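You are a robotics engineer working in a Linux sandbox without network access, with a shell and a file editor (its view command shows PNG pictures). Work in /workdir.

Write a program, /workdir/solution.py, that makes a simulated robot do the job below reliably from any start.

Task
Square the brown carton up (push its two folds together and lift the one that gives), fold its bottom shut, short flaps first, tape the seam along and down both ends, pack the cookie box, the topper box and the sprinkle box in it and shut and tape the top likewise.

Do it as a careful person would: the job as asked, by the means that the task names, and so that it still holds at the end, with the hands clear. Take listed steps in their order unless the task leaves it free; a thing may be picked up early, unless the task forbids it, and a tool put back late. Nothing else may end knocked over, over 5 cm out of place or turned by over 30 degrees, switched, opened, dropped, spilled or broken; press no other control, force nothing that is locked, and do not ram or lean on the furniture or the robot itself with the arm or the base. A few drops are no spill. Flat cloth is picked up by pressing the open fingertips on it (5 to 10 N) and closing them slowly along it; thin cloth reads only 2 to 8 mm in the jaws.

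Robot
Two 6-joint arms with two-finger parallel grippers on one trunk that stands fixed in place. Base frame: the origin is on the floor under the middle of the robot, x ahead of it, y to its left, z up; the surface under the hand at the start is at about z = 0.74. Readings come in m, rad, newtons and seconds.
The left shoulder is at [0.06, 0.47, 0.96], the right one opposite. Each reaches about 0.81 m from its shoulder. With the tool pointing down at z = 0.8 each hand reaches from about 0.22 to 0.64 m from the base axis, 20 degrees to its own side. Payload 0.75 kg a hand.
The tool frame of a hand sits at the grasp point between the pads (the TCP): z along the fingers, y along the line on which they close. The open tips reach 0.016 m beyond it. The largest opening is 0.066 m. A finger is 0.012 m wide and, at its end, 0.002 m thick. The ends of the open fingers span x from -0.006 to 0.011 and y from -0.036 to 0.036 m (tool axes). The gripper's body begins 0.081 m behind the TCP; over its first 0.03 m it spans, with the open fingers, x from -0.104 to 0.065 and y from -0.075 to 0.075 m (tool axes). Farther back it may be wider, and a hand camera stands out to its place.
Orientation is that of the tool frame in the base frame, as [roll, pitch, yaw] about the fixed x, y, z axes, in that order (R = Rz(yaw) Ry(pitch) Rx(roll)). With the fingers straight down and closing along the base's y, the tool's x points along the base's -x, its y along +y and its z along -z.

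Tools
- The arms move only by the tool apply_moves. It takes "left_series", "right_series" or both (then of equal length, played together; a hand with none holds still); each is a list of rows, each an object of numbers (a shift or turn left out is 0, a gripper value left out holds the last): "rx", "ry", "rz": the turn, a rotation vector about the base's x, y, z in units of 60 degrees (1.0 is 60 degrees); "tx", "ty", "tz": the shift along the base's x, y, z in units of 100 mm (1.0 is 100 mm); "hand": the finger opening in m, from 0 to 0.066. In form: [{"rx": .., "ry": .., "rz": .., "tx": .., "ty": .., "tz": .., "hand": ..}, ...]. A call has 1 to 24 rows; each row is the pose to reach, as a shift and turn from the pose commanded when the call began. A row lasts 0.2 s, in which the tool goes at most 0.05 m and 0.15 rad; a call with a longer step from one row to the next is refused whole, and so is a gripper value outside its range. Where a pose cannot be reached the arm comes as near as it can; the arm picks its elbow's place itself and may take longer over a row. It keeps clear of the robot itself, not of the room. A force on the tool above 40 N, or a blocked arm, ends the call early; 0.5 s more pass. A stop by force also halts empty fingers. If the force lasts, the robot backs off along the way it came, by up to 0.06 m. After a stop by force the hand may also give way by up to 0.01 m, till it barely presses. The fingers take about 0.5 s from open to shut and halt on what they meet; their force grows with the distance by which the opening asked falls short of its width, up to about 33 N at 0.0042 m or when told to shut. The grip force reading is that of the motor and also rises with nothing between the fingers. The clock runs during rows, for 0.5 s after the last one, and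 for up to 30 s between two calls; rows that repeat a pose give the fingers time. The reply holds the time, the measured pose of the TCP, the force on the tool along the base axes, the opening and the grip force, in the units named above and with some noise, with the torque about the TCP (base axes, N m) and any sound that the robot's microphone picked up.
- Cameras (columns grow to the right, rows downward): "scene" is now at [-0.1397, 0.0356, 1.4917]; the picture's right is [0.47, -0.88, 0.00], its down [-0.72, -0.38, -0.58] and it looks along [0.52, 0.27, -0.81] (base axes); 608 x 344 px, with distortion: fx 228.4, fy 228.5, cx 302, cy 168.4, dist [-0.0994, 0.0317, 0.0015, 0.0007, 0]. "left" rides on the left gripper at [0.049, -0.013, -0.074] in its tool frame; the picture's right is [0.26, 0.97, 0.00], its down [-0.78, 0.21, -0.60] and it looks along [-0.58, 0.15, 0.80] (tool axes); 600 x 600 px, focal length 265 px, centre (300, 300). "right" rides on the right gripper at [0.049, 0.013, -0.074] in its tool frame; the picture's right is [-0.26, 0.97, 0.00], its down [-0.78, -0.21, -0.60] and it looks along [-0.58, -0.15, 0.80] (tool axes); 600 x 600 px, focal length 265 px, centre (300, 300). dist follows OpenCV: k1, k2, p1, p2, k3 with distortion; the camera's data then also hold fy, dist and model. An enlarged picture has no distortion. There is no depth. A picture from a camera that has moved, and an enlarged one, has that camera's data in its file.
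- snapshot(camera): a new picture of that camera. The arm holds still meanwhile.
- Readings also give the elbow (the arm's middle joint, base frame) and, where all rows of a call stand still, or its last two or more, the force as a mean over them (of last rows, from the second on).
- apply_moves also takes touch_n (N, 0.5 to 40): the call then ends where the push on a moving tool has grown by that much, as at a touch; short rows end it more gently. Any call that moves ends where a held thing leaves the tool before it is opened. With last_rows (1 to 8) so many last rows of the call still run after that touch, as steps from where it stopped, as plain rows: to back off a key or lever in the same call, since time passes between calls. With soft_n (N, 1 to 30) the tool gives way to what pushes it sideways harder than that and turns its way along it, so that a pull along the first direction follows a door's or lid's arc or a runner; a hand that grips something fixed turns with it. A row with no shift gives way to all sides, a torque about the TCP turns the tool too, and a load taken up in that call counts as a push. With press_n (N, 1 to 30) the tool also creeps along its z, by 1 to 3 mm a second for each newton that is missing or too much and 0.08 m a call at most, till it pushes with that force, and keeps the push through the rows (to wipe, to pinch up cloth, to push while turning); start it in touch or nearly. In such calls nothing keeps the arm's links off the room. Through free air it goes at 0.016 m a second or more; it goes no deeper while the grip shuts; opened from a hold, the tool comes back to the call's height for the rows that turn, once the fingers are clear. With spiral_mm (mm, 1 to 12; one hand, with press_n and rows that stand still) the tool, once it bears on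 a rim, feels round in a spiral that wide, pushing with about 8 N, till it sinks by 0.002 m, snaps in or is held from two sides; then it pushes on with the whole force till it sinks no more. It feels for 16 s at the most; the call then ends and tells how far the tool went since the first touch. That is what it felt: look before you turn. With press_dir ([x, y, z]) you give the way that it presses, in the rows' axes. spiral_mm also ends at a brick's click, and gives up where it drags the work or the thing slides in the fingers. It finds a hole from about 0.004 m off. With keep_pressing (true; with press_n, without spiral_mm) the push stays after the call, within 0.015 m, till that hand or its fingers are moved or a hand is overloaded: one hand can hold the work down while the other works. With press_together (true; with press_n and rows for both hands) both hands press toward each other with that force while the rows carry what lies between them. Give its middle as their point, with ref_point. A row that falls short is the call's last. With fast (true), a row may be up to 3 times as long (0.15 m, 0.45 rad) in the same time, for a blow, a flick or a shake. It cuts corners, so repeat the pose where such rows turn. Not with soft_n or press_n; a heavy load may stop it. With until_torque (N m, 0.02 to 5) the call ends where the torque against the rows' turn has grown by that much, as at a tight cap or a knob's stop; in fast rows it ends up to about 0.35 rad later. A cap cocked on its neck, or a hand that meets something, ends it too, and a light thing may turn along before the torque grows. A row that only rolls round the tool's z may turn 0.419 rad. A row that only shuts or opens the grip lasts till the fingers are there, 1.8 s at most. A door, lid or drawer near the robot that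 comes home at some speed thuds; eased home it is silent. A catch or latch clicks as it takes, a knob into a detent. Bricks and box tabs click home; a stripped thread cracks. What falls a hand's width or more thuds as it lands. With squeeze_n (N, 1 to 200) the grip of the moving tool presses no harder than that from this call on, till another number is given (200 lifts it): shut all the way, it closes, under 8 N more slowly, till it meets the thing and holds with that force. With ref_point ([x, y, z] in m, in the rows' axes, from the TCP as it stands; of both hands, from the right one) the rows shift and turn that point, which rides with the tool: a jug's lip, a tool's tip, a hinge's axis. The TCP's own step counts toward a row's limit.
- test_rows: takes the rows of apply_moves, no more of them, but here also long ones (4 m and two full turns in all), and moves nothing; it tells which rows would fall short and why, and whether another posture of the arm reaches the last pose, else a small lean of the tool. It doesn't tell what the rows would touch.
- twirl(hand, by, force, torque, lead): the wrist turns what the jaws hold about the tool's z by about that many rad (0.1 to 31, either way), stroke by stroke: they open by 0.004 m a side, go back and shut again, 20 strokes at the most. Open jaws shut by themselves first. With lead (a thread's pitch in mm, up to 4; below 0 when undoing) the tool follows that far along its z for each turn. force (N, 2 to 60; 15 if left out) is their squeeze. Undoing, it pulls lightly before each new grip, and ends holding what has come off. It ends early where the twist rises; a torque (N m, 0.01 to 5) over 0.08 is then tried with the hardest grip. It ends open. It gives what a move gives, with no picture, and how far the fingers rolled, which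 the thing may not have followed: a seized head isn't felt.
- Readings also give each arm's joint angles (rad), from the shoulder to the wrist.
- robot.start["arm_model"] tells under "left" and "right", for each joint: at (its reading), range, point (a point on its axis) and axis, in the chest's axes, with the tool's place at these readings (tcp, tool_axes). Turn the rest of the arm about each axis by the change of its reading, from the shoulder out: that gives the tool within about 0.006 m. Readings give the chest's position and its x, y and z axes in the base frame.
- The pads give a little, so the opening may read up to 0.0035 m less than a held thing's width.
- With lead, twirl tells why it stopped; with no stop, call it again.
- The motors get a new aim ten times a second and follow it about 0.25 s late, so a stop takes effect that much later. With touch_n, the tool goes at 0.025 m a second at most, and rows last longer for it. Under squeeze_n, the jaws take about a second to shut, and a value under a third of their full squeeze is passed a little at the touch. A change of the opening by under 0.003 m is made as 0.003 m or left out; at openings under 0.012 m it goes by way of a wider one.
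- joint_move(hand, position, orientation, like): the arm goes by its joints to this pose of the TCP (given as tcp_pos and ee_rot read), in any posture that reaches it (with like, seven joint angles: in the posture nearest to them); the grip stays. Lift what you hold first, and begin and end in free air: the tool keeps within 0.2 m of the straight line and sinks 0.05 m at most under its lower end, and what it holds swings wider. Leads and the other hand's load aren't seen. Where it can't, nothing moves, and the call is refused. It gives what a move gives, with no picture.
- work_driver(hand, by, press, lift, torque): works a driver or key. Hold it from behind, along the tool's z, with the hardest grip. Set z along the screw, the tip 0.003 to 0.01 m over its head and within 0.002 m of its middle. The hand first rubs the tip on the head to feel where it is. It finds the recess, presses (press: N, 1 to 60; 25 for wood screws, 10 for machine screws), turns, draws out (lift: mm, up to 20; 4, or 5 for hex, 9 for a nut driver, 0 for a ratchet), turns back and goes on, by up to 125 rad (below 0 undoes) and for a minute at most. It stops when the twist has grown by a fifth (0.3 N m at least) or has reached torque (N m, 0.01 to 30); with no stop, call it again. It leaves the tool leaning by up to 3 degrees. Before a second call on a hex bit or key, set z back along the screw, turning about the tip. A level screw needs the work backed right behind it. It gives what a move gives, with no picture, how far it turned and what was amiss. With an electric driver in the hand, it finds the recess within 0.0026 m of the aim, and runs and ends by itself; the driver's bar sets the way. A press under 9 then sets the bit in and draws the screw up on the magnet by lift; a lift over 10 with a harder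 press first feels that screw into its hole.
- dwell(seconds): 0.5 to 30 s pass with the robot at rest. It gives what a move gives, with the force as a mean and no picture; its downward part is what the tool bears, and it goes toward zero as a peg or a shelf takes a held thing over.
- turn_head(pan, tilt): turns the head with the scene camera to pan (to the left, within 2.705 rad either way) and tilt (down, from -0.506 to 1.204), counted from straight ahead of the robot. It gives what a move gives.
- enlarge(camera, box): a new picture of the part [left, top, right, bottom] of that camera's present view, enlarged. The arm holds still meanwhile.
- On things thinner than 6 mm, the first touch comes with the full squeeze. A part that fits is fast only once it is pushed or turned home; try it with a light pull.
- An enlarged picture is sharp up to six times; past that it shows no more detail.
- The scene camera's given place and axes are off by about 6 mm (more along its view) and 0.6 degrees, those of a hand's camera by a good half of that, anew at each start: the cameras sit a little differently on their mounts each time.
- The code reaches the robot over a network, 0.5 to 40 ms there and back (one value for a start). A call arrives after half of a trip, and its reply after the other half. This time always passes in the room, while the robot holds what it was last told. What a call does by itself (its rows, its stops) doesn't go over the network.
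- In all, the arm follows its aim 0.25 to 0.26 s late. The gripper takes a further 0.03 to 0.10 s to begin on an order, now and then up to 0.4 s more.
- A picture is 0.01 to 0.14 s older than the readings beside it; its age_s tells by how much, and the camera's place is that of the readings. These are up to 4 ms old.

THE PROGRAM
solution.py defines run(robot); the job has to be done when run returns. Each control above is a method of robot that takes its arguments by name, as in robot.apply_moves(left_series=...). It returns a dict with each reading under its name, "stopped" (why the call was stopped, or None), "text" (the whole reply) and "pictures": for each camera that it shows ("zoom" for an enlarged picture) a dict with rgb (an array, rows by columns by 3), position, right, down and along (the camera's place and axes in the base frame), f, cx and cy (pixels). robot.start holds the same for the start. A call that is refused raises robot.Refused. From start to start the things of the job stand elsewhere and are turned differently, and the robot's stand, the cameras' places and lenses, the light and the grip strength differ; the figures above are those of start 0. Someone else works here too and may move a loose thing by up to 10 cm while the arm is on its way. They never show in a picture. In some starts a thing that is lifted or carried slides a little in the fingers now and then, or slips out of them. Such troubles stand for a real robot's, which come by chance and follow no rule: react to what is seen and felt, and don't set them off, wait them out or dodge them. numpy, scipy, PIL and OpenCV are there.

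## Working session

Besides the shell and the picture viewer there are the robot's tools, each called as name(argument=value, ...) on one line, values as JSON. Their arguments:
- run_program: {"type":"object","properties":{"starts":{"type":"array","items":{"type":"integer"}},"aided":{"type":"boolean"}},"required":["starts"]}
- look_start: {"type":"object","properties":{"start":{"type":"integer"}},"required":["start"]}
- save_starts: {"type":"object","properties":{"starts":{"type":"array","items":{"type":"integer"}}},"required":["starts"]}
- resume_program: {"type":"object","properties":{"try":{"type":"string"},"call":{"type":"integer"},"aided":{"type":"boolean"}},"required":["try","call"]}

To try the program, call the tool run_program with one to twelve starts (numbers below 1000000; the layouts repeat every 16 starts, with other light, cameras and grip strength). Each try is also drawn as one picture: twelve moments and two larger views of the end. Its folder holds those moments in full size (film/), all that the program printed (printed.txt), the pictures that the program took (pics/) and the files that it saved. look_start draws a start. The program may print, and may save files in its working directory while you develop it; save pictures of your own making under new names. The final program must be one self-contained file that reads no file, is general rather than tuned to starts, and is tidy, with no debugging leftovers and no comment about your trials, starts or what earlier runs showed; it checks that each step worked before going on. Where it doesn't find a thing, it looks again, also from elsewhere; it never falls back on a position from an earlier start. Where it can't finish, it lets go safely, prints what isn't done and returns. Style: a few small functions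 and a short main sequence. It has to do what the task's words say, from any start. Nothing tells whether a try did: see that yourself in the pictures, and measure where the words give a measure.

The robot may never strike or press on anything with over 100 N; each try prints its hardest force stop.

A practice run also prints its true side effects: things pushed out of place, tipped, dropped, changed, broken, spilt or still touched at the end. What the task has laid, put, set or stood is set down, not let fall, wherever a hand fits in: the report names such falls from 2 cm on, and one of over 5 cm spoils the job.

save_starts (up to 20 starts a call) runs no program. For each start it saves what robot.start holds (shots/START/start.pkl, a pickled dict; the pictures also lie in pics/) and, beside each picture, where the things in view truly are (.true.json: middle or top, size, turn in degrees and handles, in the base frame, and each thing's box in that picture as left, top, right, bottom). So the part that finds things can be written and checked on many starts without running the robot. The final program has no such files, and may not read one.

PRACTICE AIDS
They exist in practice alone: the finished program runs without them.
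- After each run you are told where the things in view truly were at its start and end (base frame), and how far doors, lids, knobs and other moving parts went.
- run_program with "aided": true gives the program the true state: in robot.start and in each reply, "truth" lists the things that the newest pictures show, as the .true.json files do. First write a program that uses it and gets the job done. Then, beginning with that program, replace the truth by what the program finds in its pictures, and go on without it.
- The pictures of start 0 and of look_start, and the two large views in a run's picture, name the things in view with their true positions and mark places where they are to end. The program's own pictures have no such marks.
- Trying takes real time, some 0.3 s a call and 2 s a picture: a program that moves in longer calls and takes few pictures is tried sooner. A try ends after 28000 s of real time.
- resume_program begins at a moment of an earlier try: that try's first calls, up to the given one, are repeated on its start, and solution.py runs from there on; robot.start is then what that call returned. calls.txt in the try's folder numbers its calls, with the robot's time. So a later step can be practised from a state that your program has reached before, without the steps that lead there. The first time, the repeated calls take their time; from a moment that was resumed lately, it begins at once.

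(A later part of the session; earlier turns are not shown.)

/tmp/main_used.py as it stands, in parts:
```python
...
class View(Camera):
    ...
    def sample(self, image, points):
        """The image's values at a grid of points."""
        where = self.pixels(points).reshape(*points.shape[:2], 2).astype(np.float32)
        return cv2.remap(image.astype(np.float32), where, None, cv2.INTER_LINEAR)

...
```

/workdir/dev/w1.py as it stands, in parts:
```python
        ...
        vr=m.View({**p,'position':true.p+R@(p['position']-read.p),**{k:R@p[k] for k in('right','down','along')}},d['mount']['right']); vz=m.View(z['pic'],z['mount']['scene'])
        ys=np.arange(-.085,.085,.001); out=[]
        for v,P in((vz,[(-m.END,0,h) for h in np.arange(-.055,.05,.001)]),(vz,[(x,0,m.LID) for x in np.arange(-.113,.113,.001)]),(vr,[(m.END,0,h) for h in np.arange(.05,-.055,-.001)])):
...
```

View /workdir/v/a.png

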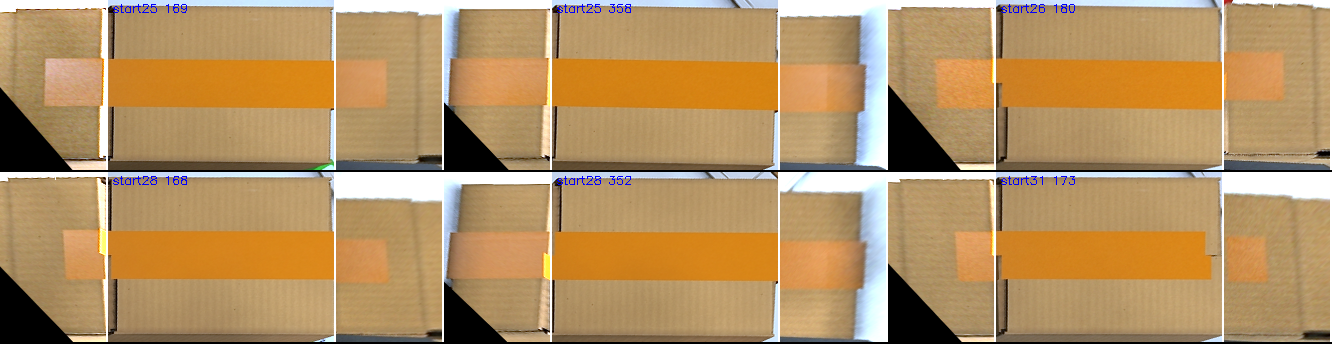

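```bash
cd /workdir; python - <<'EOF'
s=open('dev/w1.py').read()
s=s.replace("        ys=np.arange(-.085","""        if os.environ.get('NUM'):
            for nm,v,e in(('near',vz,-1),('far',vr,1)):
                lane=e*m.END*m.X+np.array([-.03,-.02,.02,.028,.036])[:,None]*m.Z
                def band(img,*bs):
                    ys=np.concatenate([np.linspace(*b,8) for b in bs]); return np.median(v.sample(img,c.c+(lane[:,None]+ys[:,None]*m.Y)@c.R.T),1)
                print(r[-2:],n,nm,*[np.round(100*(band(i,(-.016,.016))-band(i,(-.06,-.038),(.038,.06)))).astype(int) for i in(v.tint[...,0],v.tint[...,1],v.light)])
        ys=np.arange(-.085""")
open('dev/w1.py','w').write(s)
EOF
NUM=1 python dev/w1.py '061_*' | tr -s ' '; grep -h "left shut\|right shut" runs/056_start24/log.txt runs/056_start13/log.txt runs/056_start7/log.txt| cut -c1-140; grep -h "astride\|gripped:" runs/061_start*/log.txt | grep -v gun | sed 's/.*\] *//; ' | head -0; grep -h "astride\|s\] gripped:" runs/061_start*/log.txt | sed 's/.* \([lr]\)\[[^]]*\]w[0-9]* /\1/' | paste - - ; grep -h "Trouble" runs/061_start2[568]/log.txt runs/061_start31/log.txt | cut -c1-100
```

```text
25 169 near [14 1 4 4 6] [-21 -1 7 6 5] [-94 -10 15 11 10]
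25 169 far [ 0 0 10 10 11] [ 1 0 -3 -4 -4] [4 3 4 3 1]
25 358 near [10 10 10 11 11] [-3 -4 -7 -6 -7] [6 5 5 3 3]
25 358 far [24 9 10 11 11] [-27 -2 -4 -5 -6] [-37 7 4 3 0]
26 180 near [10 0 12 14 13] [-18 -3 -17 -14 -15] [-84 -7 4 2 3]
26 180 far [ 0 0 12 13 12] [ 0 -1 -8 -9 -11] [ 1 1 0 -2 -2]
28 168 near [10 0 9 9 9] [-17 0 -5 -7 -4] [-77 -4 5 1 0]
28 168 far [ 0 0 9 10 11] [-1 -1 -4 -6 -6] [-3 2 2 -2 -4]
28 352 near [ 8 9 10 9 10] [ 0 -1 -2 -2 -3] [8 6 4 2 1]
28 352 far [21 10 12 12 13] [-23 -5 -7 -8 -9] [-31 4 2 0 -2]
31 173 near [ 8 1 11 12 11] [-16 -1 -6 -8 -8] [-68 -5 5 5 4]
31 173 far [ 0 0 13 12 13] [ 0 0 -10 -11 -11] [ 3 1 0 0 -3]
[64 119s] left shut: Bb88 Bt2 Bw92 fb1 lb94 lw88 rb95 rw88 c=[372 11 864] y-17 t0 l[-1 -2 5]F[-1 1 -7]w0 r[1 0 2]F[0 -1 2]w3 
[68 126s] right shut: Bb90 Bt6 Bw92 fb90 lb93 lw88 rb95 rw88 c=[375 28 864] y-16 t0 l[5 0 7]F[0 2 -5]w0 r[-3 -1 -3]F[-1 -1 -12]w0 
[64 126s] left shut: Bb90 Bw91 lb94 lw89 rb94 rw89 c=[366 29 864] y-20 t0 l[-2 -4 0]F[1 -4 -13]w0 r[-2 0 -5]F[0 0 -4]w3 
[68 134s] right shut: Bb90 Bw91 fb90 lb94 lw89 rb94 rw89 c=[367 30 864] y-20 t0 l[-1 -3 1]F[1 -3 -12]w0 r[-2 0 0]F[-1 -1 -10]w0 
[219 392s] right shut: Bb90 Bt-52 Bw88 fb90 ft90 lb90 lt90 lw92 rb90 rt99 rw92 c=[376 18 790] y-20 t0 l[2 2 2]F[-1 4 -4]w0 r[-1 -2 -1]F[-2 -
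[222 399s] left shut: Bb90 Bt90 Bw88 fb90 ft90 lb90 lt90 lw92 rb90 rt90 rw92 c=[376 18 790] y-20 t0 l[-2 -1 0]F[-1 0 -11]w0 r[-2 -4 0]F[-5 -
lcoo[3.5 -0.9 25.6] 	lcoo[4.1 1.1 14.2] 
ltop[10.4 -3.3 25.9] 	ltop[10.1 0.5 16.5] 
rspr[0. -1.8 26.4] 	rspr[1.1 -4.3 15.9] 
lcoo[6.9 -6.7 26.9] 	lcoo[6.6 -2.5 14.9] 
ltop[3.1 -1. 24.4] 	ltop[3.3 2.2 13.1] 
rspr[14.1 0.8 26.2] 	rspr[16.6 -5. 16.2] 
lcoo[-1. 3.5 26.8] 	lcoo[-2. 5. 15.5] 
ltop[-0.5 0.9 25.8] 	ltop[0. 2.6 14.5] 
rspr[10.2 -3.8 28.1] 	rspr[10.9 -4.9 18. ] 
lcoo[-0.9 -3.9 26.8] 	lcoo[-1.2 -1.4 15.4] 
ltop[0.2 -5.4 25.2] 	ltop[-0.4 -2.1 10.8] 
rspr[3.5 3.2 25.8] 	rspr[5.6 0.1 15.9] 
FAILED gun2 Trouble('stopped in row 9 (right hand): the held thing left the tool; the commanded pose
FAILED near2 Trouble('the roller has left the face of the carton') ['g:17', 'tape_near_end:1253', 'r
```

```bash
cd /workdir; wc -l src/*.py dev/*.py; cat src/a_core.py
```

```text
   292 src/a_core.py
    21 src/b_things.py
   405 src/c_see.py
   354 src/d_steps.py
   199 src/e_tape.py
   171 src/f_top.py
    30 src/g_main.py
    21 dev/cs.py
   313 dev/e1.py
   310 dev/e2.py
     5 dev/ed.py
    25 dev/id1.py
    37 dev/id2.py
    40 dev/id3.py
    17 dev/kin.py
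   261 dev/lib.py
    16 dev/mont.py
    16 dev/ortho.py
    18 dev/ov1.py
    23 dev/sol_main.py
    12 dev/sv.py
     8 dev/t1.py
     7 dev/t2.py
    41 dev/t3.py
    15 dev/t4.py
    16 dev/t5.py
    12 dev/t6.py
    15 dev/t7.py
     7 dev/t8.py
    11 dev/t9.py
    17 dev/tab.py
    22 dev/v1.py
    36 dev/v2.py
    17 dev/v3.py
    42 dev/v4.py
    13 dev/v5.py
    39 dev/v6.py
    24 dev/v7.py
    25 dev/v8.py
    15 dev/vt.py
    27 dev/w1.py
   149 dev/wrap.py
  3144 total
"""Square up a flat carton, shut and tape its bottom, pack three boxes in it, shut and tape its top."""
import re
from collections import namedtuple
from itertools import chain, product

import cv2
import numpy as np
from scipy.optimize import least_squares
from scipy.spatial.transform import Rotation

X, Y, Z = np.eye(3)
SIDE = {'left': 1, 'right': -1}
TABLE = 0.74


class Trouble(Exception):
    """A step did not go as it should."""


# ---------------------------------------------------------------- geometry (m, degrees)

def vec(*values):
    return np.array(values, float)


def unit(v):
    return v / np.linalg.norm(v)


def sin(degrees):
    return np.sin(np.radians(degrees))


def cos(degrees):
    return np.cos(np.radians(degrees))


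def heading(v):
    return np.degrees(np.arctan2(v[1], v[0]))


def wrap(degrees, period=360):
    return (degrees + period / 2) % period - period / 2


def turn(rotvec):
    return cv2.Rodrigues(np.asarray(rotvec, float))[0]


def rot(axis, degrees):
    return turn(axis * np.radians(degrees))


def rotvec(R):
    return Rotation.from_matrix(R).as_rotvec()


class Spot:
    """An upright frame: a centre and a turn about the vertical."""

    def __init__(self, centre, yaw):
        self.c, self.yaw, self.R = np.array(centre, float), yaw, rot(Z, yaw)

    def at(self, x, y, z=0.0):
        return self.c + self.R @ vec(x, y, z)

    def toward(self, other, share):
        return Spot(self.c + share * (other.c - self.c), self.yaw + share * wrap(other.yaw - self.yaw))

    def near(self, other, distance, degrees):
        return np.linalg.norm((other.c - self.c)[:2]) < distance and abs(wrap(other.yaw - self.yaw)) < degrees


# ---------------------------------------------------------------- the arms

SHOULDER = {hand: vec(0.06, 0.47 * side, 0.96) for hand, side in SIDE.items()}
UPPER_ARM, FOREARM, WRIST, CRANK = 0.3059, 0.3, 0.1997, 0.1974
JOINT_RANGE = np.array([[-3.054, 3.054], [-1.815, 1.2217], [0.035, 3.107],
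                        [-3.054, 3.054], [-1.8326, 2.199], [-3.054, 3.054]])
STIFFNESS = vec(90, 300, 250, 40, 70, 20)       # N m per rad
DOWN = np.diag([-1.0, 1.0, -1.0])
FINGERTIP = 0.016
OPEN = 0.066

# A tool pose to reach, with the finger opening and the force and torque that the tool is to exert there.
Way = namedtuple('Way', 'p R gap load', defaults=(None, np.zeros(6)))


def forward(hand, q):
    """Tool position, tool axes and Jacobian at the joint angles q."""
    spin, upper = -SIDE[hand] * Z, UPPER_ARM * vec(np.sin(CRANK), 0, np.cos(CRANK))
    links = ((spin, 0 * Z), (Y, upper), (Y, FOREARM * Z), (spin, 0 * Z), (Y, 0 * Z), (spin, WRIST * Z))
    p, R, joints = SHOULDER[hand], np.eye(3), []
    for angle, (axis, link) in zip(q, links):
        joints.append((p, R @ axis))
        R = R @ turn(axis * angle)
        p = p + R @ link
    points, axes = map(np.array, zip(*joints))
    return p, R, np.hstack([np.cross(axes, p - points), axes]).T


def inverse(hand, p, R):
    """Joint angles for a tool pose: with the wrist bent down, and with it bent the other way."""
    s, wrist = -SIDE[hand], p - WRIST * R[:, 2] - SHOULDER[hand]
    d = min(np.linalg.norm(wrist), UPPER_ARM + FOREARM - 1e-4)
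    waist, slope = np.arctan2(wrist[1], wrist[0]), np.arctan2(np.hypot(*wrist[:2]), wrist[2])
    upper = slope - np.arccos((UPPER_ARM ** 2 + d * d - FOREARM ** 2) / (2 * UPPER_ARM * d)) - CRANK
    fore = slope + np.arccos((FOREARM ** 2 + d * d - UPPER_ARM ** 2) / (2 * FOREARM * d))
    M = (turn(waist * Z) @ turn(fore * Y)).T @ R
    twist, bend, roll = np.arctan2(M[1, 2], M[0, 2]), np.arccos(np.clip(M[2, 2], -1, 1)), np.arctan2(M[2, 1], -M[2, 0])
    arm = [s * waist, upper, fore - upper]
    return (vec(*arm, s * twist, bend, s * roll),
            vec(*arm, s * (twist - np.pi * np.sign(twist)), -bend, s * (roll - np.pi * np.sign(roll))))


def sag_and_friction(q):
    """How far each joint rests off its aim by the arm's weight, and how far it trails by friction."""
    fore = q[1] + q[2]
    tool = np.sin(fore) * np.cos(q[4]) + np.cos(fore) * np.sin(q[4]) * np.cos(q[3])
    sag = vec(0, 0.0162 * np.sin(q[1] + CRANK) + 0.0118 * np.sin(fore) + 0.002 * tool,
              0.0072 * np.sin(fore) + 0.0156 * tool, 0, 0, 0)
    return sag, vec(0.0037, 0, 0.0059, 0.0031, 0.0032, 0.009) + 0.63 * np.abs(sag)


def wrench(force, arm):
    return np.concatenate([force, np.cross(arm, force)])


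def tip(point, R, gap=None, push=0 * Z):
    """The way that puts the fingertips on a point, pushing with a force."""
    reach = FINGERTIP * R[:, 2]
    return Way(point - reach, R, gap, wrench(push, reach))


def moved(way, shift, gap=None):
    """The same way shifted, without its load."""
    return Way(way.p + shift, way.R, way.gap if gap is None else gap)


def between(a, b, share):
    return Way(a.p + share * (b.p - a.p), turn(share * rotvec(b.R @ a.R.T)) @ a.R, b.gap,
               a.load + share * (b.load - a.load))


def radius(hand, point):
    return np.linalg.norm((point - SHOULDER[hand][:2]) if len(point) == 2 else (point - SHOULDER[hand])[:2])


def outward(hand, point):
    """Tool axes that point down with the camera on the shoulder's side."""
    return rot(Z, heading(point - SHOULDER[hand])) @ DOWN


class Arm:
    """What one arm was told. Its aim leads the wanted pose by sag, friction and the load."""

    def __init__(self, hand, reading):
        self.hand, self.reading, self.offset = hand, reading, np.zeros(6)      # offset: true less read joint angles
        self.reset()

    def joints(self):
        return np.delete(self.reading[self.hand + '_joint angles'], 2)

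    def as_read(self):
        R = Rotation.from_euler('xyz', self.reading[self.hand + '_ee_rot']).as_matrix()
        return Way(vec(*self.reading[self.hand + '_tcp_pos']), R)

    def pose(self):
        read = self.as_read()
        (p, R, _), (true_p, true_R, _) = (forward(self.hand, self.joints() + k * self.offset) for k in (0, 1))
        return Way(read.p + true_p - p, true_R @ R.T @ read.R)

    def fingertip(self):
        now = self.pose()
        return now.p + FINGERTIP * now.R[:, 2]

    def gap(self):
        return self.reading[self.hand + '_grip_width']

    def lag(self):
        return self.want.p - self.pose().p

    def reset(self):
        self.want, self.aim = self.pose(), self.as_read()
        self.q, self.sense = self.joints() + self.offset, np.zeros(6)

    def lead(self, way, q=None):
        if q is None:
            q = min(inverse(self.hand, way.p, way.R), key=lambda other: np.abs(other - self.q).sum())
        self.sense, self.q = np.clip(self.sense + (q - self.q) / 0.003, -1, 1), q
        sag, friction = sag_and_friction(q)
        give = forward(self.hand, q)[2].T @ way.load / STIFFNESS
        return Way(*forward(self.hand, q - self.offset - sag + friction * self.sense + give)[:2])

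    def rows(self, ways):
        """Rows for apply_moves through closely spaced ways."""
        start, rows = self.aim, []
        for way in ways:
            goal = self.lead(way)
            shift, twist = goal.p - self.aim.p, rotvec(goal.R @ self.aim.R.T)
            self.aim = Way(self.aim.p + shift * min(1, 0.0495 / (np.linalg.norm(shift) + 1e-9)),
                           turn(twist * min(1, 0.148 / (np.linalg.norm(twist) + 1e-9))) @ self.aim.R)
            values = [*(self.aim.p - start.p) * 10, *rotvec(self.aim.R @ start.R.T) / np.radians(60)]
            rows.append(dict(zip(('tx', 'ty', 'tz', 'rx', 'ry', 'rz'), map(float, values))))
            if way.gap is not None:
                rows[-1]['hand'] = float(way.gap)
        self.want = ways[-1]
        return rows

    def learn(self):
        """After a move through free air, take most of the remaining error into the next aims."""
        now = self.pose()
        self.aim = Way(self.aim.p - 0.6 * self.lag(), turn(0.4 * rotvec(now.R @ self.want.R.T)) @ self.aim.R)


class Bench:
    """The robot and what it knows about the table."""

    def __init__(self, robot):
        self.robot, self.heard, self.tries = robot, '', 0
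        self.at, self.put_back, self.mount = {}, {}, {camera: np.zeros(6) for camera in ('scene', *SIDE)}
        self.arm = {hand: Arm(hand, robot.start) for hand in SIDE}

    def call(self, tool, **arguments):
        reply = getattr(self.robot, tool)(**arguments)
        if 'left_tcp_pos' in reply:
            self.heard += str(reply.get('heard') or '')
            for arm in self.arm.values():
                arm.reading = reply
        short = [key for key in reply if 'hand out of reach' in key
                 and max(map(float, re.findall(r'short by ([0-9.]+) m', reply[key]) or [1])) > 0.01]
        if reply['stopped'] or short:
            for arm in self.arm.values():
                arm.reset()
            raise Trouble(reply['stopped'] or short[0])
        return reply

    def move(self, ways, speed=0.2, hold=0, touching=False):
        """Play one list of ways for each hand named, in step with one another."""
        steps = {hand: [self.arm[hand].want] for hand in ways}
        for goals in zip(*ways.values()):
            legs = [(steps[hand][-1], goal) for hand, goal in zip(ways, goals)]
            count = max(max(np.linalg.norm(b.p - a.p) / (0.2 * speed), np.linalg.norm(rotvec(b.R @ a.R.T)) / 0.125,
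                            np.linalg.norm((b.load - a.load)[:3]) / 4) for a, b in legs)
            count = max(1, int(np.ceil(count - 1e-6)))
            for hand, (a, b) in zip(ways, legs):
                steps[hand] += [between(a, b, (k + 1) / count) for k in range(count)]
        steps = {hand: line[1:] + line[-1:] * hold for hand, line in steps.items()}
        self.heard = ''
        for first in range(0, len(next(iter(steps.values()))), 24):
            self.call('apply_moves', **{hand + '_series': self.arm[hand].rows(line[first:first + 24])
                                        for hand, line in steps.items()})
        if not touching:
            for hand in ways:
                self.arm[hand].learn()

    def go(self, hand, *ways, **how):
        self.move({hand: ways}, **how)

    def both(self, ways_of, **how):
        self.move({hand: ways_of(hand) for hand in SIDE}, **how)

    def braced(self, hand, *ways, **how):
        """Move one hand while the other, where it is, takes up the level part of the push."""
        other = min(SIDE, key=hand.__eq__)
        still = self.arm[other].want
        self.move({hand: ways, other: [still._replace(load=vec(*-way.load[:2], *still.load[2:])) for way in ways]},
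                  touching=True, **how)

    def grip(self, hand, gap, squeeze=200):
        rows = self.arm[hand].rows([self.arm[hand].want._replace(gap=gap)] * 3)
        self.call('apply_moves', squeeze_n=squeeze, **{hand + '_series': rows})

    def jump(self, hand, way, wrist_up=False):
        """Go by the joints, which may change the way that the wrist is bent."""
        arm = self.arm[hand]
        q = inverse(hand, way.p, way.R)[wrist_up]
        arm.want, arm.aim = way, arm.lead(way, q)
        self.call('joint_move', hand=hand, position=arm.aim.p.tolist(), like=np.insert(q, 2, 0).tolist(),
                  orientation=Rotation.from_matrix(arm.aim.R).as_euler('xyz').tolist())

    def lift(self, height, *hands):
        self.move({hand: [moved(self.arm[hand].want, height * Z)] for hand in hands or SIDE})

    def park(self, *hands):
        """Take hands that are clear of the work out of the scene camera's view."""
        ways = {hand: [Way(vec(0.3, 0.4 * SIDE[hand], 1.04), DOWN)] for hand in hands or SIDE}
        for hand in list(ways):
            if self.arm[hand].q[4] < 0 or abs(self.arm[hand].q[3]) > 1.7:
                self.jump(hand, *ways.pop(hand))
        if ways:
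            self.move(ways)
```

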